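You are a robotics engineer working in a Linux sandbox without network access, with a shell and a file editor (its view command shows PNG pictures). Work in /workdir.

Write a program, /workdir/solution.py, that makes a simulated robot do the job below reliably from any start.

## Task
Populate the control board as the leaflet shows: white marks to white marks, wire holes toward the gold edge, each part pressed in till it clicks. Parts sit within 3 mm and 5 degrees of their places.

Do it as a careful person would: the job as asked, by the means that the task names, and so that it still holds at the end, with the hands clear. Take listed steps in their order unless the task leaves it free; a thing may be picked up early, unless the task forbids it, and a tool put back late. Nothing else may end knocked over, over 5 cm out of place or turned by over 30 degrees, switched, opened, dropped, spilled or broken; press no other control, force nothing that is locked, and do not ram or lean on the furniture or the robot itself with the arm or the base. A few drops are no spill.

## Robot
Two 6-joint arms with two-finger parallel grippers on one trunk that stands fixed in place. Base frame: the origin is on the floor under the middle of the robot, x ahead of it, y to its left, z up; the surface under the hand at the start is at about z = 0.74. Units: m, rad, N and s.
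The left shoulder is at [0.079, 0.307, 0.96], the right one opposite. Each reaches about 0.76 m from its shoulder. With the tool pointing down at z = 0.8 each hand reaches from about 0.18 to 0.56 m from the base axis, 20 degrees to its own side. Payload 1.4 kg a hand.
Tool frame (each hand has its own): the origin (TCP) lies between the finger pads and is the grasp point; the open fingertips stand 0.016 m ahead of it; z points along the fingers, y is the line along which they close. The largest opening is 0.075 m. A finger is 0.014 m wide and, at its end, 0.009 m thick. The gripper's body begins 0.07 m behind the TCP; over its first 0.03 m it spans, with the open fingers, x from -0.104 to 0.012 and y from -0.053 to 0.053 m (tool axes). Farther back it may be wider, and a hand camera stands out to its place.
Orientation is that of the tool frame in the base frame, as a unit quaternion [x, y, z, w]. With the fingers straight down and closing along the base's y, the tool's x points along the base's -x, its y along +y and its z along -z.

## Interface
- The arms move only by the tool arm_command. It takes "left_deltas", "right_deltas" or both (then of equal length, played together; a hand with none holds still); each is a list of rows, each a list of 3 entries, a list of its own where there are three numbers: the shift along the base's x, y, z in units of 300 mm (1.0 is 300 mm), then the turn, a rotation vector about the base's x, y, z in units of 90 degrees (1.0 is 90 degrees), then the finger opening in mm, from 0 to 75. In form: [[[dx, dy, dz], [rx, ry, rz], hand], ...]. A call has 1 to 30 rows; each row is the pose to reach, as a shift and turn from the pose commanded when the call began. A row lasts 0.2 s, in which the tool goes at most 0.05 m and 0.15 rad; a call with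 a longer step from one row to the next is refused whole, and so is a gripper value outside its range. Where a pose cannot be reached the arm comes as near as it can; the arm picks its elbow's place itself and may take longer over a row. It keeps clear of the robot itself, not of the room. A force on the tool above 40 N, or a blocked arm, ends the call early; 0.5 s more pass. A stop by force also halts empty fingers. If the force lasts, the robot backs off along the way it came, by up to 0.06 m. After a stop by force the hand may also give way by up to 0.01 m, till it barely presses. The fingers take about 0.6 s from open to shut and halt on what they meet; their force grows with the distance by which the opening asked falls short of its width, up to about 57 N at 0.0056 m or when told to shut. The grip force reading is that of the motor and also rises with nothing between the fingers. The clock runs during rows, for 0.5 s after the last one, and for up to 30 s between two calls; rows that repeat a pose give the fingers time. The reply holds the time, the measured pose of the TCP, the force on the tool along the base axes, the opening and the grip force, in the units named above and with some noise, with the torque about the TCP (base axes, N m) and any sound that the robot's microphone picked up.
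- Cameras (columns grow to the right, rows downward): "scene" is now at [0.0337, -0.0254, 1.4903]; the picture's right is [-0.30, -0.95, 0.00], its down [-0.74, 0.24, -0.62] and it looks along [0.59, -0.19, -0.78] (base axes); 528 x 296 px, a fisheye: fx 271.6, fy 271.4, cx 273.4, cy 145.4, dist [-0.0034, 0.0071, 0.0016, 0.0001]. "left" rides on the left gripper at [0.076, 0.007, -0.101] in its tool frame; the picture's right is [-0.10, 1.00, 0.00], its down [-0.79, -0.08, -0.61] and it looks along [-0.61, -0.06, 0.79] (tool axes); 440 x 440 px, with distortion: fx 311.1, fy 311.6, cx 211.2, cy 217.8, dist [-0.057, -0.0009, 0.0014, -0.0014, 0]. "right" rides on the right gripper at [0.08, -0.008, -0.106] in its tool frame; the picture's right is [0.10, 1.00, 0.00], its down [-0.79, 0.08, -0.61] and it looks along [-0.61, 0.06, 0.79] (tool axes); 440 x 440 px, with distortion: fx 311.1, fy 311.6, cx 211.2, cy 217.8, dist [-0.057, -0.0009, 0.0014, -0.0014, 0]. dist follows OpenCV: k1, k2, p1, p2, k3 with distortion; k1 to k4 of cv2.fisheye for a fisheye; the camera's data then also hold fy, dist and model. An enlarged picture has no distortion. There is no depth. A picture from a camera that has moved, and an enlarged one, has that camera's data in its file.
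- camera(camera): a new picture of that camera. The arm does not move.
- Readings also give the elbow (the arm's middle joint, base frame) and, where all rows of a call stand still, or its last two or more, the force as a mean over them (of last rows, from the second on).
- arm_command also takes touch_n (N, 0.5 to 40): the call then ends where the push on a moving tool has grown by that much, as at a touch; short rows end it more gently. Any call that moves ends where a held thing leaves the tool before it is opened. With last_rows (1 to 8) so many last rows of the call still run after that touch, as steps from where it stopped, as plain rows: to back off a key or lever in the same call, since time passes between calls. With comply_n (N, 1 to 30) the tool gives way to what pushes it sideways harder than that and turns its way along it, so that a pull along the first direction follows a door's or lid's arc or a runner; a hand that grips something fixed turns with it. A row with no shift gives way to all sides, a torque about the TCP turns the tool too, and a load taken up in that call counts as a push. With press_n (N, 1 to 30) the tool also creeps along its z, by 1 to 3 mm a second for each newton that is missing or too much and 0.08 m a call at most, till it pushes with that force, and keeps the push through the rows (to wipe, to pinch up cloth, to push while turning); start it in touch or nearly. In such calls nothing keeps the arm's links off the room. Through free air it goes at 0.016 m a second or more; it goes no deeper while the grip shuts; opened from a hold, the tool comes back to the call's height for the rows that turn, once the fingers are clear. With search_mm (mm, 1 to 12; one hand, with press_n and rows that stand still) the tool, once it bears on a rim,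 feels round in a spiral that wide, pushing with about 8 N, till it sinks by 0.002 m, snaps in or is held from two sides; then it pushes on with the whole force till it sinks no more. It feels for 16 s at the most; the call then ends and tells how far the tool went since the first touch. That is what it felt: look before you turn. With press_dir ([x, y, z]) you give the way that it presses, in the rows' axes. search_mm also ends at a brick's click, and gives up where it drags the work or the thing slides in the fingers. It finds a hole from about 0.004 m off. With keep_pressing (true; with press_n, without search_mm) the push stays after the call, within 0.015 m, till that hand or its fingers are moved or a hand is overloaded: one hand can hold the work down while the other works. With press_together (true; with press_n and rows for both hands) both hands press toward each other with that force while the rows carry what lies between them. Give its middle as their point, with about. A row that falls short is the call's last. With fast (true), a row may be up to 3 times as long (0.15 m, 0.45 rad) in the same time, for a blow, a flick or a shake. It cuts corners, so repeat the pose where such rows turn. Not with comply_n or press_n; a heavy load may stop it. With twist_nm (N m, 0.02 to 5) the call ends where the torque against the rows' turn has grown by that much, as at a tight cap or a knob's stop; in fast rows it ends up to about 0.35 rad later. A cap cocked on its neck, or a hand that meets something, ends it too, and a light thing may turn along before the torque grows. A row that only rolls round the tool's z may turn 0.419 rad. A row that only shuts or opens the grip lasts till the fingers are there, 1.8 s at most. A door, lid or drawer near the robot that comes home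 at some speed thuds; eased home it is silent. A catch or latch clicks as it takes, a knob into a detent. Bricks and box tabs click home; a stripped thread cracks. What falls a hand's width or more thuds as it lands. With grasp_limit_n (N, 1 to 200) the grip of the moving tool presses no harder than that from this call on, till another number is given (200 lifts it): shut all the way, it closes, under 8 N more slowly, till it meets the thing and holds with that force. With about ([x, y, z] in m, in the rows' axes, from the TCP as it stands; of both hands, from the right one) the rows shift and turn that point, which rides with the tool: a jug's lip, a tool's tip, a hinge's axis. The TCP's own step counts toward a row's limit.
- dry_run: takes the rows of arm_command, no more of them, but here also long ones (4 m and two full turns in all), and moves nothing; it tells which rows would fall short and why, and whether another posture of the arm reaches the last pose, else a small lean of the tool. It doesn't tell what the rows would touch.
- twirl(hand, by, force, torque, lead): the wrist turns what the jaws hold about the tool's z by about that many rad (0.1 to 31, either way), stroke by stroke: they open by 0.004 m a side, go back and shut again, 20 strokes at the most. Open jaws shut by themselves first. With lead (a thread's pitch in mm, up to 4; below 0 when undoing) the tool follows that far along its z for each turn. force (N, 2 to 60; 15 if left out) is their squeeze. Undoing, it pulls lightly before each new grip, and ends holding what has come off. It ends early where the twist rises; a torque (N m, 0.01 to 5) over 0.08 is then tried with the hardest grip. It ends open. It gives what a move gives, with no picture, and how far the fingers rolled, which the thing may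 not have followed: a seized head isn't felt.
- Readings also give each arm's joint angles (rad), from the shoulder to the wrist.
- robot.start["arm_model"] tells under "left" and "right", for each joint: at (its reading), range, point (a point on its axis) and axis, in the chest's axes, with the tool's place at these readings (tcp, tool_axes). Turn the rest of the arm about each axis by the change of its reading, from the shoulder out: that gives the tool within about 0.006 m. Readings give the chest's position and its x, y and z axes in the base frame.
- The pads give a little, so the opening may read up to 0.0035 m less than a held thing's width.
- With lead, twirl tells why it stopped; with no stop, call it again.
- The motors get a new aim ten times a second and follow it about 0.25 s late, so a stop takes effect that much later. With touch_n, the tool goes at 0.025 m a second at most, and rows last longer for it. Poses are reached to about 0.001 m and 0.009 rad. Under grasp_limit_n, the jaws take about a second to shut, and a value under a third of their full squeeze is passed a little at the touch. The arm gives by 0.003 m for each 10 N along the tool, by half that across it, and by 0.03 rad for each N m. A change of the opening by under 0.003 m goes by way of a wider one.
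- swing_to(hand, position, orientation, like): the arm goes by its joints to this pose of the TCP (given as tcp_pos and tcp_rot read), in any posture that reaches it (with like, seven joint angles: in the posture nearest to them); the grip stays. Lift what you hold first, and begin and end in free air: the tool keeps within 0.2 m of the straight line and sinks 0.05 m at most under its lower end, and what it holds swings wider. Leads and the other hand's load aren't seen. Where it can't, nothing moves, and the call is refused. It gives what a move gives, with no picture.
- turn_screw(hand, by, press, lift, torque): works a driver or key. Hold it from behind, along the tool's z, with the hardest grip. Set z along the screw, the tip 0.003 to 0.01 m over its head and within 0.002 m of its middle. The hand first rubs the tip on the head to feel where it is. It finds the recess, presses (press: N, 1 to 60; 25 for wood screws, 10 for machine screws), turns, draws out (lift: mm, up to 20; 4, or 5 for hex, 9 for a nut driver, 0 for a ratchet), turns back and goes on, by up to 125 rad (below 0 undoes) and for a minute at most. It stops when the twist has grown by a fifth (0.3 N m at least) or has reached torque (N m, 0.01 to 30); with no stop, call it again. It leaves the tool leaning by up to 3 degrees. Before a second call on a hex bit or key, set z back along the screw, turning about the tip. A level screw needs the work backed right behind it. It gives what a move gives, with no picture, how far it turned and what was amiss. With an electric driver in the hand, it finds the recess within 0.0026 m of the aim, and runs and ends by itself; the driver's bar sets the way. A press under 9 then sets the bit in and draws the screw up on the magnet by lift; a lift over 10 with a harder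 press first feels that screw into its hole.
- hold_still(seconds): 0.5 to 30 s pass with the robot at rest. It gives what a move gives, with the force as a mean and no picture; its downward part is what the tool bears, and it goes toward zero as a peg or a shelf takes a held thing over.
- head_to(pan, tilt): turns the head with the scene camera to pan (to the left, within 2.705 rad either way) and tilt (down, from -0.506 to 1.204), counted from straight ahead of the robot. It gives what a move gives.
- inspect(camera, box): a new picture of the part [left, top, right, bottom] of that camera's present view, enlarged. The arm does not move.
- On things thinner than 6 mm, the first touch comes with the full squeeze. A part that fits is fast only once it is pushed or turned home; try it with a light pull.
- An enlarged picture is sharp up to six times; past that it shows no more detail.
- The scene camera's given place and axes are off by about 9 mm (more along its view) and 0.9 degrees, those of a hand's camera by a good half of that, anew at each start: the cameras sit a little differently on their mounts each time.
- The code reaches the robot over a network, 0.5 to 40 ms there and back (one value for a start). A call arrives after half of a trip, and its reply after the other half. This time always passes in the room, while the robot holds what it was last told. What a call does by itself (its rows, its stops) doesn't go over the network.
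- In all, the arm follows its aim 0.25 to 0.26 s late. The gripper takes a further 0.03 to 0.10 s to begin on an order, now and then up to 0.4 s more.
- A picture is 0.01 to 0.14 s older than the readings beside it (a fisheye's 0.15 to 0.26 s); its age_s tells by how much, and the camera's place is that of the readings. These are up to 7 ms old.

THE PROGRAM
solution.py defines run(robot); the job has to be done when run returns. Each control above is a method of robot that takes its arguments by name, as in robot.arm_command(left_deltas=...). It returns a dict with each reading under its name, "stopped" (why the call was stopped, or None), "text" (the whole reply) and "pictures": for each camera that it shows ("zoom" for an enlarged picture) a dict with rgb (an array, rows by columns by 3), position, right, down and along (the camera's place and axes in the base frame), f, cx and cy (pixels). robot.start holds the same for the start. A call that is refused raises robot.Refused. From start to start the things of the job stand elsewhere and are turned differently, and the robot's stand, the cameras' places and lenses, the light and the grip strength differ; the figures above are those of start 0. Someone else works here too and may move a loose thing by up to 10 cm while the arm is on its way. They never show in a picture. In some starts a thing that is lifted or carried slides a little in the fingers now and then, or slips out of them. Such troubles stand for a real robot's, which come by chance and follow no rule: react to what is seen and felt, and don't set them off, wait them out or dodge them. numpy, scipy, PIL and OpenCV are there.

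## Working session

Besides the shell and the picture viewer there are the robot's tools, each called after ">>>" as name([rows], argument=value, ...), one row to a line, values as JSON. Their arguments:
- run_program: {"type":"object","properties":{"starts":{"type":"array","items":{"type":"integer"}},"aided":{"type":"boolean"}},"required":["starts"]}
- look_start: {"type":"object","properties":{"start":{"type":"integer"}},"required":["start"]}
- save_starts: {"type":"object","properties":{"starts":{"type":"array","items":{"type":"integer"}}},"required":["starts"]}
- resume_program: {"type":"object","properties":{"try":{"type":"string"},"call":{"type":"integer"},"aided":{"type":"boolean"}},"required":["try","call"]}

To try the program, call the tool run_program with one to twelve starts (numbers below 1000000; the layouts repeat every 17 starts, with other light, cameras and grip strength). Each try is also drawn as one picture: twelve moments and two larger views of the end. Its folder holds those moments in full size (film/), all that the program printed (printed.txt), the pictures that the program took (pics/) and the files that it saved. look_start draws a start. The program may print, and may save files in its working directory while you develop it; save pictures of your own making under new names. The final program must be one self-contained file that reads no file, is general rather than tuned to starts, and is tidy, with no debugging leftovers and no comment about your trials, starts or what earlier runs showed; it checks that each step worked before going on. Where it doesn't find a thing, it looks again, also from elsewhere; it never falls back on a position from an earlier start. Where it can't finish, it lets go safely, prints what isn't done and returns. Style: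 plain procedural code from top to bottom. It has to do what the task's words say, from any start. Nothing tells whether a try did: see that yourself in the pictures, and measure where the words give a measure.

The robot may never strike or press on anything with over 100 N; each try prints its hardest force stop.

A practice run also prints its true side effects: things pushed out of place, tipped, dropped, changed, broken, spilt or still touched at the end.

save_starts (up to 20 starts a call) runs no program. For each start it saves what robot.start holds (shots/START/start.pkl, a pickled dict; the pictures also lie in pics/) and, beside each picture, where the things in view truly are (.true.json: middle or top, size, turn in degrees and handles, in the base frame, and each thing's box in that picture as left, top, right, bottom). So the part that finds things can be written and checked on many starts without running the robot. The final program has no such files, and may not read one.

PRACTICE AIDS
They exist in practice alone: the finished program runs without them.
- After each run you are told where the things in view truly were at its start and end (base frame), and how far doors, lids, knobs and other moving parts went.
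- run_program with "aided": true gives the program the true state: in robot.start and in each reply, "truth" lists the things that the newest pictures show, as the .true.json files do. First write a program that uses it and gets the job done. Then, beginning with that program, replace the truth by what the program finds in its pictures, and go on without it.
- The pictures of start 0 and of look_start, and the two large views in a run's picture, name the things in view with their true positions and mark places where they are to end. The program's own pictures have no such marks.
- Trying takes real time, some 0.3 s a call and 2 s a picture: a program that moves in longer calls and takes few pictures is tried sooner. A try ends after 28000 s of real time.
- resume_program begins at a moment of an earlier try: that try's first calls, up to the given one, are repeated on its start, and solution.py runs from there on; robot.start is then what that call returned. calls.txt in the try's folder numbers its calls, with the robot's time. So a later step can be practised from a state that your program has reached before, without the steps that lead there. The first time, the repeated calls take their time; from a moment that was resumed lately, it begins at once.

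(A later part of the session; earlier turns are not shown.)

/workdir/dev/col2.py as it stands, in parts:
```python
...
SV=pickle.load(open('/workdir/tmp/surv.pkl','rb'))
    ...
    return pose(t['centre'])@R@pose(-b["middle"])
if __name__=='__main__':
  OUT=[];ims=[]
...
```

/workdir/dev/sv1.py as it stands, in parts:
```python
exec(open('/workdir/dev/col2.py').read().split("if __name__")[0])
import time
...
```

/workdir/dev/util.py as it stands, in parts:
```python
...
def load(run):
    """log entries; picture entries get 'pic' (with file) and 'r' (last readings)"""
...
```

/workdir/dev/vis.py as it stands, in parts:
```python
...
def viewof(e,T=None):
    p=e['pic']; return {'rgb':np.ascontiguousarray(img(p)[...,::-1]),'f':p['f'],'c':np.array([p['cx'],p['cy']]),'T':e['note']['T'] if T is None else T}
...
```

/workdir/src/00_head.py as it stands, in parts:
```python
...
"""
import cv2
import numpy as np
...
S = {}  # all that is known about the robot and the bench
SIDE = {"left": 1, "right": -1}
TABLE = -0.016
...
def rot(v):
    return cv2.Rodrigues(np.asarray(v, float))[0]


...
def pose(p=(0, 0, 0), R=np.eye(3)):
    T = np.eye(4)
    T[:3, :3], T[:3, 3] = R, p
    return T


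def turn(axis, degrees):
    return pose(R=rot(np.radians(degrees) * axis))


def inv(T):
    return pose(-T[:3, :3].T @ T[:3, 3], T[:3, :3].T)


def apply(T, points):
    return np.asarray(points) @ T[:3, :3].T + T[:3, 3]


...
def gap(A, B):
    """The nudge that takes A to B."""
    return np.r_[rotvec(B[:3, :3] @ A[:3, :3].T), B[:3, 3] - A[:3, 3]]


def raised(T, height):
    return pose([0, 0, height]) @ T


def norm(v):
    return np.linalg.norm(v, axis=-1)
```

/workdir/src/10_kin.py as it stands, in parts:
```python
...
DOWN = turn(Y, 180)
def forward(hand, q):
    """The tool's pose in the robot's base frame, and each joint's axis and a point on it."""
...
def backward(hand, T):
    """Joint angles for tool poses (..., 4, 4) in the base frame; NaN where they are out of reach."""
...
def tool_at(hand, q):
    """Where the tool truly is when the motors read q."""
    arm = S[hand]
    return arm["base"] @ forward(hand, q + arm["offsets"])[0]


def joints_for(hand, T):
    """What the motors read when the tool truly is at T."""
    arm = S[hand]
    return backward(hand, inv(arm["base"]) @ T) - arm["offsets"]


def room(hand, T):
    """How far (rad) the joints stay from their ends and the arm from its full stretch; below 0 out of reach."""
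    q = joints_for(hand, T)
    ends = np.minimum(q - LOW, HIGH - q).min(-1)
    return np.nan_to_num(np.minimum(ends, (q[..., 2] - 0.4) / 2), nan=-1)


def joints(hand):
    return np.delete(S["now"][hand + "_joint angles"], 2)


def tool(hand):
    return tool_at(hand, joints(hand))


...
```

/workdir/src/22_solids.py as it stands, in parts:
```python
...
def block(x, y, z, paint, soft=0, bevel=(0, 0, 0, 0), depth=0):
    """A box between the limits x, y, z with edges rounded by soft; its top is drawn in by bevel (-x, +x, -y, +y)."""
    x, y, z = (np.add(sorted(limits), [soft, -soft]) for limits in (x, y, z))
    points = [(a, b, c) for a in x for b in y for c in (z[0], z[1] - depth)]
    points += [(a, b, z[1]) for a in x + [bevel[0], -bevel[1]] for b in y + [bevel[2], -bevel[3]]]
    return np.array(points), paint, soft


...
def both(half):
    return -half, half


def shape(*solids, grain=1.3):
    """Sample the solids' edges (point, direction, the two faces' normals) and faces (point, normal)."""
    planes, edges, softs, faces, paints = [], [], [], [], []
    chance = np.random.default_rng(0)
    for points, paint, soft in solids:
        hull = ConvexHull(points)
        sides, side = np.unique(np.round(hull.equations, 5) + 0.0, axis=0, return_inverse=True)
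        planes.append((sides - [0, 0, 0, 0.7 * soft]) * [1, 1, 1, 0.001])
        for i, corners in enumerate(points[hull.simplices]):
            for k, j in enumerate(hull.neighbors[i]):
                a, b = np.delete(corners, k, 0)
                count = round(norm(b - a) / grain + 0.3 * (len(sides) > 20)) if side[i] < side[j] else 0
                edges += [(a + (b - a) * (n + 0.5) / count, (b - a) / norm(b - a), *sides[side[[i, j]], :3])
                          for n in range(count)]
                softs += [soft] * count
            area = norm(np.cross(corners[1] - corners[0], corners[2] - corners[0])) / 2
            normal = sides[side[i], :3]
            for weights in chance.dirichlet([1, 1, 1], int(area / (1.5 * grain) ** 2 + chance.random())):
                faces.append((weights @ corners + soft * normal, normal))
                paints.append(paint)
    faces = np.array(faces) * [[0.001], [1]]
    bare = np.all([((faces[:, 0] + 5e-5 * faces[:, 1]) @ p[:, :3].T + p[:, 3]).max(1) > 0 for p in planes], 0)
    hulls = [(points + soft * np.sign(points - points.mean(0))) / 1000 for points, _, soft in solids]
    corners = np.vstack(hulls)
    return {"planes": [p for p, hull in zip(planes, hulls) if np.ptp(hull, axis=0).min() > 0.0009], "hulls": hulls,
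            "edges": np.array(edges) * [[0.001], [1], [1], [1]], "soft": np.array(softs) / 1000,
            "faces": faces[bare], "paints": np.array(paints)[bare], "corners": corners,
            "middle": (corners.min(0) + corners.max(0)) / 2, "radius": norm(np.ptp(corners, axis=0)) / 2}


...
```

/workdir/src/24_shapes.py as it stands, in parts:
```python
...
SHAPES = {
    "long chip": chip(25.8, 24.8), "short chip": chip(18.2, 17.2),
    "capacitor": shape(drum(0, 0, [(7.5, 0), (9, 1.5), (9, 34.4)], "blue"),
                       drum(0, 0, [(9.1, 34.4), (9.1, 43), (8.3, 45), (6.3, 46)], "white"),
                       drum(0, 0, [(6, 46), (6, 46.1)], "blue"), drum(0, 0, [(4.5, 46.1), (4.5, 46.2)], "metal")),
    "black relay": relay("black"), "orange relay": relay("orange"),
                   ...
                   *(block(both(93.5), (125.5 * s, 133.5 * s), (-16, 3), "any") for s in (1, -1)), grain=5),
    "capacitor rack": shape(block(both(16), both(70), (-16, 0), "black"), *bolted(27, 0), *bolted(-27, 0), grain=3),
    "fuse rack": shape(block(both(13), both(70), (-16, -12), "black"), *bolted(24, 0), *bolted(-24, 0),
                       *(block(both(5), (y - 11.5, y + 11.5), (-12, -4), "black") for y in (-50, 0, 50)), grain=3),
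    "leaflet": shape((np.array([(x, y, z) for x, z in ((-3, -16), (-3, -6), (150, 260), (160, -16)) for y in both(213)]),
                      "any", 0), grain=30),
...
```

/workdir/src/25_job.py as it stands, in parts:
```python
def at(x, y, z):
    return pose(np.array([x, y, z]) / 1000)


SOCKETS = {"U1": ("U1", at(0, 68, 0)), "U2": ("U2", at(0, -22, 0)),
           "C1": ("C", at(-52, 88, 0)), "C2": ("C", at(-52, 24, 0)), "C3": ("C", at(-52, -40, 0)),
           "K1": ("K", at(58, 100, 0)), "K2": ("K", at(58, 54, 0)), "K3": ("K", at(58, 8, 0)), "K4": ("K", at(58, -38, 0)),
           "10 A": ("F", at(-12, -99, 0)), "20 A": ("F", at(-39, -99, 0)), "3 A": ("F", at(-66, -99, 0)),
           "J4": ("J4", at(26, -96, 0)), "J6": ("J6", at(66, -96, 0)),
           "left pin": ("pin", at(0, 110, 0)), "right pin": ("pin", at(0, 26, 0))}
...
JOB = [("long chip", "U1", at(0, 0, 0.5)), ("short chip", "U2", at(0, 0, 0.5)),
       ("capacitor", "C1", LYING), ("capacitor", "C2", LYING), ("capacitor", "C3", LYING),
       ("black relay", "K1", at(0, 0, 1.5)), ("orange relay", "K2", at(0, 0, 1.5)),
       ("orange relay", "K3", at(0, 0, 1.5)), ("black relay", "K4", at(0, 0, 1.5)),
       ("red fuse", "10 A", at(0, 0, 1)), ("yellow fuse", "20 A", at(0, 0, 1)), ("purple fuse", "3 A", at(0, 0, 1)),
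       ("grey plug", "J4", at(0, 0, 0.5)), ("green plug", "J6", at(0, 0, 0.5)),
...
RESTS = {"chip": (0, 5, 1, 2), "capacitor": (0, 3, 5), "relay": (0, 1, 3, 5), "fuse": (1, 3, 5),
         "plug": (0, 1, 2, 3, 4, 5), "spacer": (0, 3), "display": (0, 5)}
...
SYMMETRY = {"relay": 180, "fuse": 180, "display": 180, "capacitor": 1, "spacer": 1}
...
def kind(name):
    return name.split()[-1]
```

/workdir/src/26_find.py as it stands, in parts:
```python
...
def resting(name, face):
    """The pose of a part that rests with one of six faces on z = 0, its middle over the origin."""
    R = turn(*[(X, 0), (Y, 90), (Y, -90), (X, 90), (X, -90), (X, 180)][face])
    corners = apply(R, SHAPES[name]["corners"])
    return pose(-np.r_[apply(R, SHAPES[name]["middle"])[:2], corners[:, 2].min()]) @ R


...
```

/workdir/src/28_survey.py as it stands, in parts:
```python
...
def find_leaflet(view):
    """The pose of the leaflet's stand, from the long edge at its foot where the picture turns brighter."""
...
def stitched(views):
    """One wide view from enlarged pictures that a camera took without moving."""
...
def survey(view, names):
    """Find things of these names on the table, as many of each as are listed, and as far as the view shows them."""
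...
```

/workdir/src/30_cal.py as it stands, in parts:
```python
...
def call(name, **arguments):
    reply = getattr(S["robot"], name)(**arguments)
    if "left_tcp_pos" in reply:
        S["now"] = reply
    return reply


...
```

View /workdir/tmp/a.png

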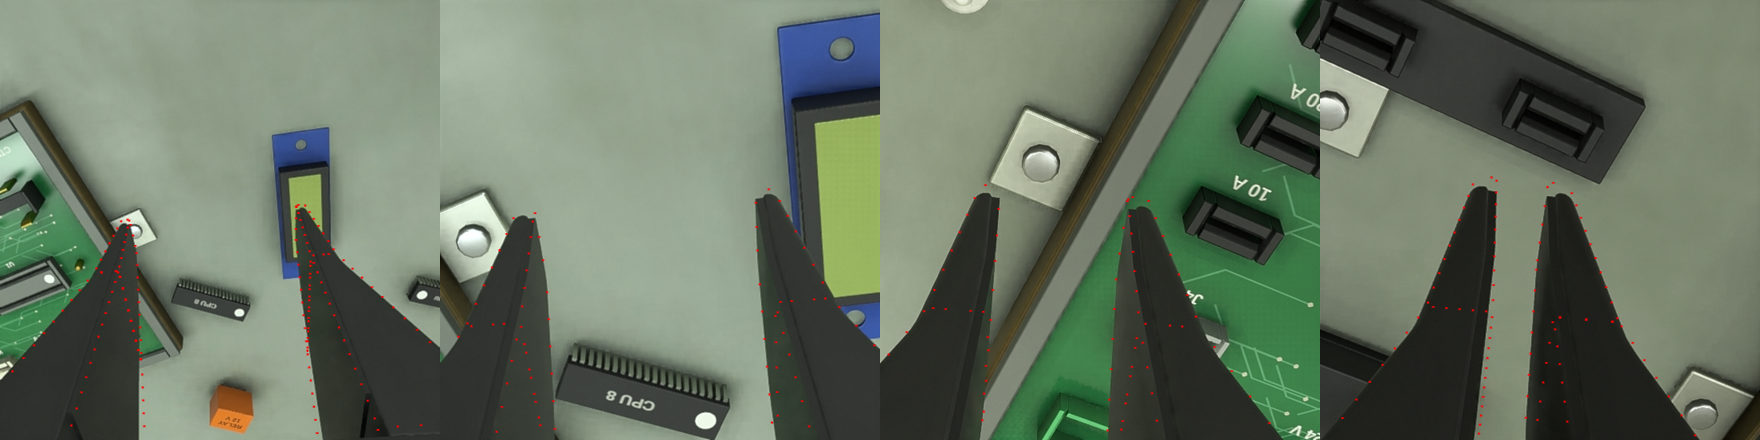

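```bash
cd /workdir && python3 - <<'EOF'
s=open('src/24_shapes.py').read()
a=s.index('    "leaflet"')
s=s[:a]+'''    "leaflet": shape(*(block((x - 3, 160), both(213), (-16, 1.75 * x + 8), "any") for x in range(0, 150, 10)), grain=99),
    "trunk": shape(block((-200, 168), both(430), (500, 862), "any"), grain=999),
}
'''
open('src/24_shapes.py','w').write(s)
s=open('src/22_solids.py').read()
s=s.replace('''    faces = np.array(faces) * [[0.001], [1]]''','''    faces = np.reshape(faces, (-1, 2, 3)) * [[0.001], [1]]''').replace('''"edges": np.array(edges) * [[0.001], [1], [1], [1]]''','''"edges": np.reshape(edges, (-1, 4, 3)) * [[0.001], [1], [1], [1]]''')
open('src/22_solids.py','w').write(s)
s=open('src/10_kin.py').read()
s=s.replace('''    return np.nan_to_num(np.minimum(ends, (q[..., 2] - 0.4) / 2), nan=-1)''','''    return np.nan_to_num(np.minimum(ends, np.minimum(q[..., 2] - 0.4, 2.85 - q[..., 2]) / 2), nan=-1)''')
s=s.replace('''def room(''','''def as_read(hand, T):
    """The pose that the robot reads when the tool truly is at T."""
    return forward(hand, joints_for(hand, T))[0]


def room(''')
open('src/10_kin.py','w').write(s)
EOF
cat > src/40_room.py <<'EOF'


# ---------------------------------------------------------------- room for the gripper

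MAP_CORNER, MAP_CELLS = np.array([-0.5, -0.85]), (1000, 1700)


def along(corners, step):
    corners = np.array(corners, float)
    return np.vstack([np.linspace(a, b, int(np.ceil(norm(b - a) / step)), endpoint=False)
                      for a, b in zip(corners, corners[1:])] + [corners[-1:]])


def gripper_points():
    """Points on the gripper: x, y, z with the fingers shut, the finger they ride on, and which swollen map they use."""
    tips = [(x, y * s, z, s, 0) for x, z in along([(6.5, -12), (6.5, 15.5), (-7.5, 15.5), (-36, 1)], 4.7)
            for y in (1.5, 6.5, 11.5) for s in (1, -1)]
    roots = [(x, y * s, z, s, 1) for edge in ([(-40, -3), (-95, -48)], [(3, -20), (3, -70)]) for x, z in along(edge, 12)
             for y in (5, 12 - z / 5) for s in (1, -1)]
    body = [(x, y, -70, 0, 3) for x in np.linspace(-97, 5, 6) for y in (-46, -23, 0, 23, 46)]
    camera = [(x, y, z, 0, 3) for x, z in ((25, -112), (45, -112), (70, -106), (90, -103), (99, -115), (90, -133)) for y in (-10, 10)]
    wrist = [(x, y, z, 0, 3) for z in (-120, -160, -200) for x, y in ((-80, 0), (-8, 0), (-44, 36), (-44, -36))]
    return np.array(tips + roots + body + camera + wrist) * [0.001, 0.001, 0.001, 1, 1]


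GRIPPER = gripper_points()
SLACK = 0.05 * np.maximum(norm(GRIPPER[:, :3:2] - [0, 0.0155]) - 0.008, 0)


def map_heights(but=None):
    """Map the height of all that is known, but for one thing, swollen sideways by 2, 5, 8, ... mm."""
    heights = np.full(MAP_CELLS, -0.2, np.float32)
    heights[round((-0.152 - MAP_CORNER[0]) * 1000):] = TABLE
    things = S["fixed"] + S["loose"] + [{"name": name, "T": T} for name, T in [*SOCKETS.values(), ("trunk", S["base"])]]
    hulls = [apply(thing["T"], hull) for thing in things if thing is not but for hull in SHAPES[thing["name"]]["hulls"]]
    for hull in sorted(hulls, key=lambda hull: hull[:, 2].max()):
        cells = cv2.convexHull(np.int32((hull[:, 1::-1] - MAP_CORNER[::-1]) * 16000))
        cv2.fillConvexPoly(heights, cells, hull[:, 2].max(), shift=4)
    maps = [cv2.dilate(heights, np.ones((3, 3)))]
    for _ in range(5):
        maps.append(cv2.dilate(maps[-1], cv2.getStructuringElement(cv2.MORPH_ELLIPSE, (7, 7))))
    S["heights"] = np.array(maps)


def height_under(points, swell):
    cells = np.int32((points[..., :2] - MAP_CORNER) * 1000 + 0.5)
    return S["heights"].take((swell * MAP_CELLS[0] + cells[..., 0]) * MAP_CELLS[1] + cells[..., 1], mode="clip")


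def clearance(T, width, swell=0):
    """How far the gripper at the poses T (n, 4, 4), with its fingers this far apart, stays over the bench."""
    local = np.c_[GRIPPER[:, :3], np.ones(len(GRIPPER)), GRIPPER[:, 3] / 2].astype(np.float32)
    frames = np.concatenate([T[:, :3], T[:, :3, 1:2] * np.reshape(width, (-1, 1, 1))], 2).astype(np.float32)
    points = local @ frames.transpose(0, 2, 1)
    return (points[..., 2] - SLACK - height_under(points, GRIPPER[:, 4].astype(int) + swell)).min(1)


# ---------------------------------------------------------------- moving the arms

def command(hand, moves, **options):
    """Play moves (turn, shift), each counted from the pose that the arm was last told."""
    rows = [[(d[3:] / 0.3).tolist(), (d[:3] / (np.pi / 2)).tolist(), S[hand]["opening"]] for d in np.array(moves, float)]
    return call("arm_command", **{hand + "_deltas": rows}, **options)


def follow(hand, q):
    """Lead the arm through these joint angles, easing in and out; tells whether it got through."""
    q = along(q, 0.02)
    poses = [forward(hand, angles)[0] for angles in q]
    steps = np.array([np.zeros(6)] + [gap(A, B) for A, B in zip(poses, poses[1:])])
    time = np.cumsum(np.maximum(norm(steps[:, :3]) / 0.135, norm(steps[:, 3:]) / 0.04))
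    paces = np.minimum(1, 0.4 * np.arange(1, time[-1] + 4))
    paces = np.cumsum(np.minimum(paces, paces[::-1]))
    poses = poses[:1] + [forward(hand, [np.interp(t, time, angles) for angles in q.T])[0] for t in paces / paces[-1] * time[-1]]
    for first in range(0, len(poses) - 1, 30):
        if command(hand, [gap(poses[first], T) for T in poses[first + 1:first + 31]])["stopped"]:
            return False
    return True


def lifted(hand, q, level):
    """The joint angles with the tool raised to at least this level: straight up if it can, or else by the shoulder."""
    T = tool_at(hand, q)
    rise = max(0, level - T[2, 3])
    if room(hand, raised(T, rise)) > 0.02:
        return joints_for(hand, raised(T, rise))
    return q - np.eye(6)[1] * rise / max(0.2, norm((T[:3, 3] - apply(S[hand]["base"], [0.06, 0.3 * SIDE[hand], 0]))[:2]))


def path_clearance(hand, q):
    poses = np.array([tool_at(hand, angles) for angles in along(q, 0.05)])
    least = clearance(poses, S[hand]["opening"] / 1000, 2).min()
    if S[hand]["held"]:
        corners = apply(inv(S[hand]["held"]["grasp"]), SHAPES[S[hand]["held"]["name"]]["corners"][::3])
        points = corners @ poses[:, :3, :3].transpose(0, 2, 1) + poses[:, None, :3, 3]
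        least = min(least, (points[..., 2] - height_under(points, 3)).min())
    return least


def travel(hand, T):
    """Go to T by the lowest clear way: up, across and down."""
    for _ in range(3):
        ends, paths = [joints(hand), joints_for(hand, T)], []
        lowest = min(tool(hand)[2, 3], T[2, 3])
        for level in lowest + np.arange(0, 0.2, 0.015):
            for between in ([], [np.array([ends[0][0] / 2 + ends[1][0] / 2, 0.4, 1.8, 1.2, 1.57, ends[0][5] / 2 + ends[1][5] / 2])]):
                path = [lifted(hand, q, level) for q in [ends[0], *between, ends[1]]]
                paths.append((path_clearance(hand, path), path))
                if paths[-1][0] > 0.012:
                    break
            if paths[-1][0] > 0.012:
                break
        if follow(hand, [ends[0], *max(paths, key=lambda path: path[0])[1], ends[1]]):
            return True
    return False


def glide(hand, T, step=0.015, **options):
    """Go straight from where the tool is measured to T."""
    d = gap(forward(hand, joints(hand))[0], as_read(hand, T))
    count = int(np.clip(np.ceil(max(norm(d[3:]) / step, norm(d[:3]) / 0.07)), 1, 30))
    return command(hand, [d * (i + 1) / count for i in range(count)], **options)


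def settle(hand, T, tolerance=0.0005, tries=6):
    """Correct the tool's pose till it is measured at T; gives how far off it remains."""
    for _ in range(tries):
        miss = gap(tool(hand), T)
        if norm(miss * [0, 0, 0, 1, 1, 0.5]) < tolerance and norm(miss[:3]) < 25 * tolerance:
            break
        glide(hand, T)
    return norm(gap(tool(hand), T)[3:5])


def set_fingers(hand, millimetres, **options):
    S[hand]["opening"] = float(np.clip(millimetres, 0, 75))
    return command(hand, [np.zeros(6)], **options)


def park(hand):
    """Take the arm aside, out of the other's way and out of the scene camera's view of the table."""
    side = SIDE[hand]
    q = backward(hand, pose([0.14, side * 0.56, 1.0]) @ turn(Z, side * 75) @ DOWN)
    if norm(joints(hand) - q) > 0.15:
        if "heights" in S:
            travel(hand, tool_at(hand, q))
        else:
            follow(hand, [joints(hand), q])
EOF
cat > src/50_plan.py <<'EOF'


# ---------------------------------------------------------------- grasps
# A grasp is the tool's pose in the part's frame.

# Where the fingers may lie on a part (mm): its width along x and along y, whether each is gripped, and spans of z.
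GRIPS = {"long chip": ((15.8, 51.6), (0, 1), [(4, 10)]), "short chip": ((15.8, 36.4), (0, 1), [(4, 10)]),
         "capacitor": ((18, 18), (0,), [(0, 46), (8, 46), (16, 46)]), "relay": ((21, 28), (0, 1), [(5.5, 29.5)]),
         "fuse": ((6, 19), (0, 1), [(11, 20)]), "grey plug": ((15, 22.3), (0, 1), [(7, 22)]),
         "green plug": ((15, 32.5), (0, 1), [(7, 22)]), "spacer": ((12, 12), (0,), [(4, 21.8)]),
         "display": ((28, 62), (0,), [(1.6, 10.6)])}
PAD = np.array([(x, 0, z) for x in np.linspace(-7.5, 6.5, 15) for z in np.linspace(0.5, 15.5, 16)])
REGRASP = 3


def grasps_of(name):
    """All grasps of a part, with their widths and how much worse each is than a deep one."""
    (widths, axes, spans), found = GRIPS.get(name) or GRIPS[kind(name)], []
    for axis, span, quarter in itertools.product(axes, spans, range(4)):
        closing, across = np.eye(3)[axis], np.eye(3)[1 - axis]
        down = rot(closing * quarter * np.pi / 2) @ -Z
        extent = abs(down @ (Z * np.ptp(span) + across * widths[1 - axis]))
        top = Z * np.mean(span) - down * extent / 2
        for sign, tilt, share in itertools.product((1, -1), range(-55, 56, 5), (1, 0.75, 0.55)):
            depth, z = share * min(extent - 0.6, 16), rot(closing * np.radians(tilt)) @ down
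            if name in ROUND and quarter % 2 and depth < extent / 2 + 2:
                continue
            R = np.c_[np.cross(sign * closing, z), sign * closing, z]
            pad = PAD @ R.T
            sunk = pad @ down - (pad @ down).max() + depth
            shift = top + down * sunk[sunk > 0].mean() - pad[sunk > 0].mean(0)
            found.append((pose(shift / 1000, R), widths[axis] / 1000,
                          1.5 * (1 - share) + 0.4 * (widths[axis] > 35) + 0.02 * span[0] * (len(spans) > 1)))
    return [np.array(column) for column in zip(*found)]


def alike(name, T, grasped):
    """The poses (..., k, 4, 4) that look the same as T, as far as that makes a difference to a grasp or a placing."""
    step = 15 if name in ROUND else 360 if grasped else SYMMETRY.get(kind(name), 360)
    return np.asarray(T)[..., None, :, :] @ np.array([turn(Z, degrees) for degrees in range(0, 360, step)])


def pose_costs(hand, poses, grasps, widths, exact=False):
    """What it costs (n, m) to hold a part at each of the poses with each of the grasps; infinite where it can't be."""
    up = poses[:, 2, :3]
    costs = np.full((len(poses), len(grasps)), np.inf)
    i, j = np.nonzero((abs(up @ grasps[:, :3, 1].T) < 0.2) & (up @ grasps[:, :3, 2].T < -0.5))
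    T = poses[i] @ grasps[j]
    free = np.minimum(room(hand, T), room(hand, raised(T, 0.03)) + 0.02)
    i, j, T, free = (values[free > 0.04] for values in (i, j, T, free))
    for first in range(0, len(T), 4000):
        k = slice(first, first + 4000)
        tight, roomy = clearance(T[k], widths[j[k]]), clearance(T[k], widths[j[k]], 1)
        costs[i[k], j[k]] = (np.where(tight > 0.0002, 0, np.inf) + 0.8 * (roomy < 0.0002) + 1.5 * (1 + T[k, 2, 2])
                             + 20 * T[k, 2, 1] ** 2 + (2 + exact) * np.maximum(0, 1 - free[k] / 0.3) ** 2)
    return costs


def blade_angle(grasps):
    """How far (degrees) a held fuse's blades point from along the fingers toward the camera's side."""
    return np.degrees(np.arctan2(-grasps[..., 2, 0], -grasps[..., 2, 2]))


def can_pivot(name, grasps):
    pad = grasps[..., :3, 3] + 0.0125 * grasps[..., :3, 2]
    return (kind(name) == "fuse") & (abs(blade_angle(grasps) - 70) < 46) & (abs(grasps[..., 1, 1]) > 0.9) & (pad[..., 2] > 0.012)


def seating_costs(hand, name, goal, grasps, widths):
    """What it costs to seat a part from each grasp, with a pivot in the fingers where that helps."""
    costs = pose_costs(hand, alike(name, goal, False), grasps, widths, True).min(0)
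    if can_pivot(name, grasps).any():
        costs = np.where(can_pivot(name, grasps), np.minimum(costs, 1 + after_pivot(hand, goal)[0]), costs)
    return costs


def after_pivot(hand, goal):
    """The cost of seating a fuse after a pivot, and the best angle of its blades."""
    grasps, widths, flaws = grasps_of("fuse")
    costs = pose_costs(hand, alike("fuse", goal, False), grasps, widths, True).min(0) + flaws
    costs[(abs(blade_angle(grasps) - 22.5) > 23) | (widths < 0.01)] = np.inf
    return costs.min(), blade_angle(grasps[costs.argmin()])


def layovers(name, up):
    """Poses in which a part can be set down on free table to be gripped anew; up is its present upward axis."""
    body, faces = SHAPES[name], RESTS[kind(name)]
    spots = np.array([(x, y, TABLE) for x in np.arange(-0.12, 0.24, 0.02) for y in np.arange(-0.5, 0.5, 0.02)])
    ring = np.array([(r * np.cos(a), r * np.sin(a), 0) for r in np.linspace(0, body["radius"], 4) for a in np.arange(16) * np.pi / 8])
    spots = spots[(abs(height_under(spots[:, None] + ring, 4) - TABLE) < 0.001).all(1)]
    crowd = (height_under(spots[:, None] + ring * 0.07 / body["radius"], 5) > TABLE + 0.001).mean(1)
    chosen = []
    for spot in spots[np.argsort(crowd + 1.5 * abs(spots[:, 1] - S["base"][1, 3]) + 2 * abs(spots[:, 0] - S["base"][0, 3] - 0.42))]:
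        if len(chosen) < 24 and all(norm(spot - other) > 0.075 for other in chosen):
            chosen.append(spot)
    if resting(name, faces[0])[2, :3] @ up > 0.7 or kind(name) == "fuse" and abs(up[0]) > 0.7:
        faces = faces[:1]
    return np.array([pose(spot) @ turn(Z, yaw) @ resting(name, face) for spot in chosen for face in faces
                     for yaw in range(0, 360, 360 if name in ROUND and face in (0, 5) else 30)])


def holding_costs(hand, name, poses, grasps, widths):
    poses = alike(name, poses, True)
    return pose_costs(hand, poses.reshape(-1, 4, 4), grasps, widths).reshape(*poses.shape[:2], -1).min(1)


def ways_on(name, goal, up):
    """Layovers, the cost of finishing from each, and for each hand the cost of finishing from each grasp."""
    grasps, widths, flaws = grasps_of(name)
    stops = layovers(name, up)
    holding = np.array([holding_costs(hand, name, stops, grasps, widths) for hand in SIDE])
    onward = np.array([seating_costs(hand, name, goal, grasps, widths) for hand in SIDE])
    for _ in range(3):
        rest = REGRASP + (holding + (onward + flaws)[:, None]).min((0, 2))
        onward = np.minimum(onward, (holding + rest[:, None]).min(1))
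    return stops, rest, onward


def reachable(hand, T):
    """Ask the robot whether the arm would get to T without meeting its own body."""
    start, q = forward(hand, joints(hand))[0], joints_for(hand, T)
    path = [*np.linspace(joints(hand), lifted(hand, q, 0.2), 6)[1:], lifted(hand, q, T[2, 3] + 0.04), q]
    moves = [gap(start, forward(hand, angles)[0]) for angles in path]
    rows = [[(d[3:] / 0.3).tolist(), (d[:3] / (np.pi / 2)).tolist(), S[hand]["opening"]] for d in moves]
    return f"{len(rows)} (" not in call("dry_run", **{hand + "_deltas": rows})["text"]


def choose_grasp(thing, goal):
    """The best hand for a loose part, the tool's pose and the part's width there; None if there is no way."""
    name = thing["name"]
    map_heights(but=thing)
    grasps, widths, flaws = grasps_of(name)
    poses = alike(name, thing["T"], True)
    picking = np.array([pose_costs(hand, poses, grasps, widths) + flaws for hand in SIDE])
    costs = picking + np.array([seating_costs(hand, name, goal, grasps, widths) for hand in SIDE])[:, None]
    if costs.min() > REGRASP + 1:
        costs = picking + ways_on(name, goal, thing["T"][2, :3])[2][:, None]
    for index in np.argsort(costs, axis=None)[:40]:
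        h, k, g = np.unravel_index(index, costs.shape)
        if costs[h, k, g] < np.inf and reachable(list(SIDE)[h], poses[k] @ grasps[g]):
            S["cost"] = costs[h, k, g], picking[h, k, g]
            return list(SIDE)[h], poses[k] @ grasps[g], widths[g]
    return None
EOF
sed -i 's/^import cv2$/import itertools\n\nimport cv2/' src/00_head.py
cat > dev/plan1.py <<'EOF'
exec(open('/workdir/dev/col2.py').read().split("if __name__")[0])
import time
def reachable(h,T): return True
def world(s):
    S['base']=SV[s]['B']
    for h in SIDE: S[h]=dict(base=S['base'],offsets=np.zeros(6),opening=30,held=None)
    V=[viewof(w,w['T']) for w in SV[s]['views']]; W=stitched(V[1:9])
    S['fixed']=[dict(name='frame',T=np.eye(4)),dict(name='leaflet',T=find_leaflet(W)),dict(name='capacitor rack',T=at(40,-280,0)),dict(name='fuse rack',T=at(-65,-280,0))]
    f='/workdir/tmp/loose%d.pkl'%s
    if not os.path.exists(f): S['loose']=[]; pickle.dump(survey(W,[j[0] for j in JOB]),open(f,'wb'))
    S['loose']=pickle.load(open(f,'rb'))
def tilt(T): return np.degrees(np.arctan2(T[2,0],-T[2,2]))
if __name__=='__main__':
  for s in map(int,sys.argv[1:]):
    world(s); out=[]; t0=time.time()
    for name,sock,seat in JOB:
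        goal=SOCKETS[sock][1]@seat; best=None
        for th in [t for t in S['loose'] if t['name']==name]:
            r=choose_grasp(th,goal)
            if r and (best is None or S['cost'][0]<best[0][0]): best=S['cost'],th,r
        if best is None: th=[t for t in S['loose'] if t['name']==name][0]; out.append(sock+':NONE')
        else:
            c,th,(h,T,w)=best; map_heights(th); G=inv(th['T'])@T
            d=seating_costs(h,name,goal,G[None],np.array([w]))[0]
            out.append('%s:%s%.0f/%.1f%s'%(sock.replace(' ',''),h[0],tilt(T),c[0],'' if d<=c[0] else '*'))
        S['loose']=[t for t in S['loose'] if t is not th]; S['fixed'].append(dict(name=name,T=goal))
    print(s,'%.0fs'%(time.time()-t0),' '.join(out),flush=True)
EOF
export OMP_NUM_THREADS=1 OPENBLAS_NUM_THREADS=1; (timeout 560 python3 dev/plan1.py 0 6 8 > tmp/o1.txt 2>&1 & timeout 560 python3 dev/plan1.py 9 12 15 > tmp/o2.txt 2>&1; wait); cat tmp/o1.txt tmp/o2.txt
```

```text
0 44s U1:r-30/0.8 U2:l-5/0.4 C1:NONE C2:r40/2.2 C3:r-0/5.3* K1:l-15/0.1 K2:l-5/0.0 K3:l-15/0.2 K4:l-25/0.3 10 A:NONE 20A:r-10/2.1 3A:r5/4.0* J4:r-10/0.4 J6:r-0/0.4 leftpin:r-15/0.1 rightpin:r-30/0.4 rightpin:l-0/0.0
6 48s U1:l5/0.4 U2:l10/0.4 C1:NONE C2:r40/2.2 C3:r35/2.5 K1:l-0/0.0 K2:l-15/0.1 K3:l-35/0.5 K4:l10/0.1 10A:l10/4.8* 20 A:NONE 3 A:NONE J4:r5/0.8 J6:r-25/0.7 leftpin:l-5/0.0 rightpin:r-20/0.2 rightpin:l0/0.0
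8 33s U1:l-40/1.1 U2:l0/0.4 C1:r-0/6.5* C2:r-0/4.4* C3:r35/3.6 K1:l-0/0.0 K2:l-15/0.1 K3:l-30/0.4 K4:l-20/0.2 10 A:NONE 20A:r-25/1.7 3 A:NONE J4:r-30/0.8 J6:r-50/1.6 leftpin:l0/0.0 rightpin:l-35/0.5 rightpin:l-10/0.1
9 44s U1:l-15/0.5 U2:l-30/1.2 C1:r-0/5.2* C2:r40/2.2 C3:r-0/4.3* K1:l-20/0.2 K2:l-25/0.4 K3:l-35/0.5 K4:l-45/2.9 10A:r-25/1.9 20A:r10/2.2 3A:r-0/1.0 J4:r-30/3.8* J6:r-20/0.6 leftpin:l-5/0.0 rightpin:l-20/0.2 right pin:NONE
12 51s U1:l-10/0.5 U2:l-10/0.8 C1:NONE C2:r40/3.0 C3:r0/5.5* K1:l-0/0.0 K2:l-5/0.0 K3:l-20/0.2 K4:l-25/0.3 10A:r10/1.5 20A:r-5/4.0* 3A:r0/1.1 J4:r10/0.4 J6:r-5/0.4 leftpin:r0/0.0 rightpin:r-10/0.0 rightpin:l5/0.0
15 41s U1:l-15/0.5 U2:l-45/2.0 C1:r0/6.5* C2:r40/2.2 C3:r-0/4.3* K1:l-10/0.1 K2:l-15/0.1 K3:l-30/0.4 K4:l-35/0.5 10A:r-20/4.2* 20 A:NONE 3 A:NONE J4:r0/0.5 J6:r-45/4.3* leftpin:l5/0.0 rightpin:r-15/0.1 rightpin:l-0/0.0
```

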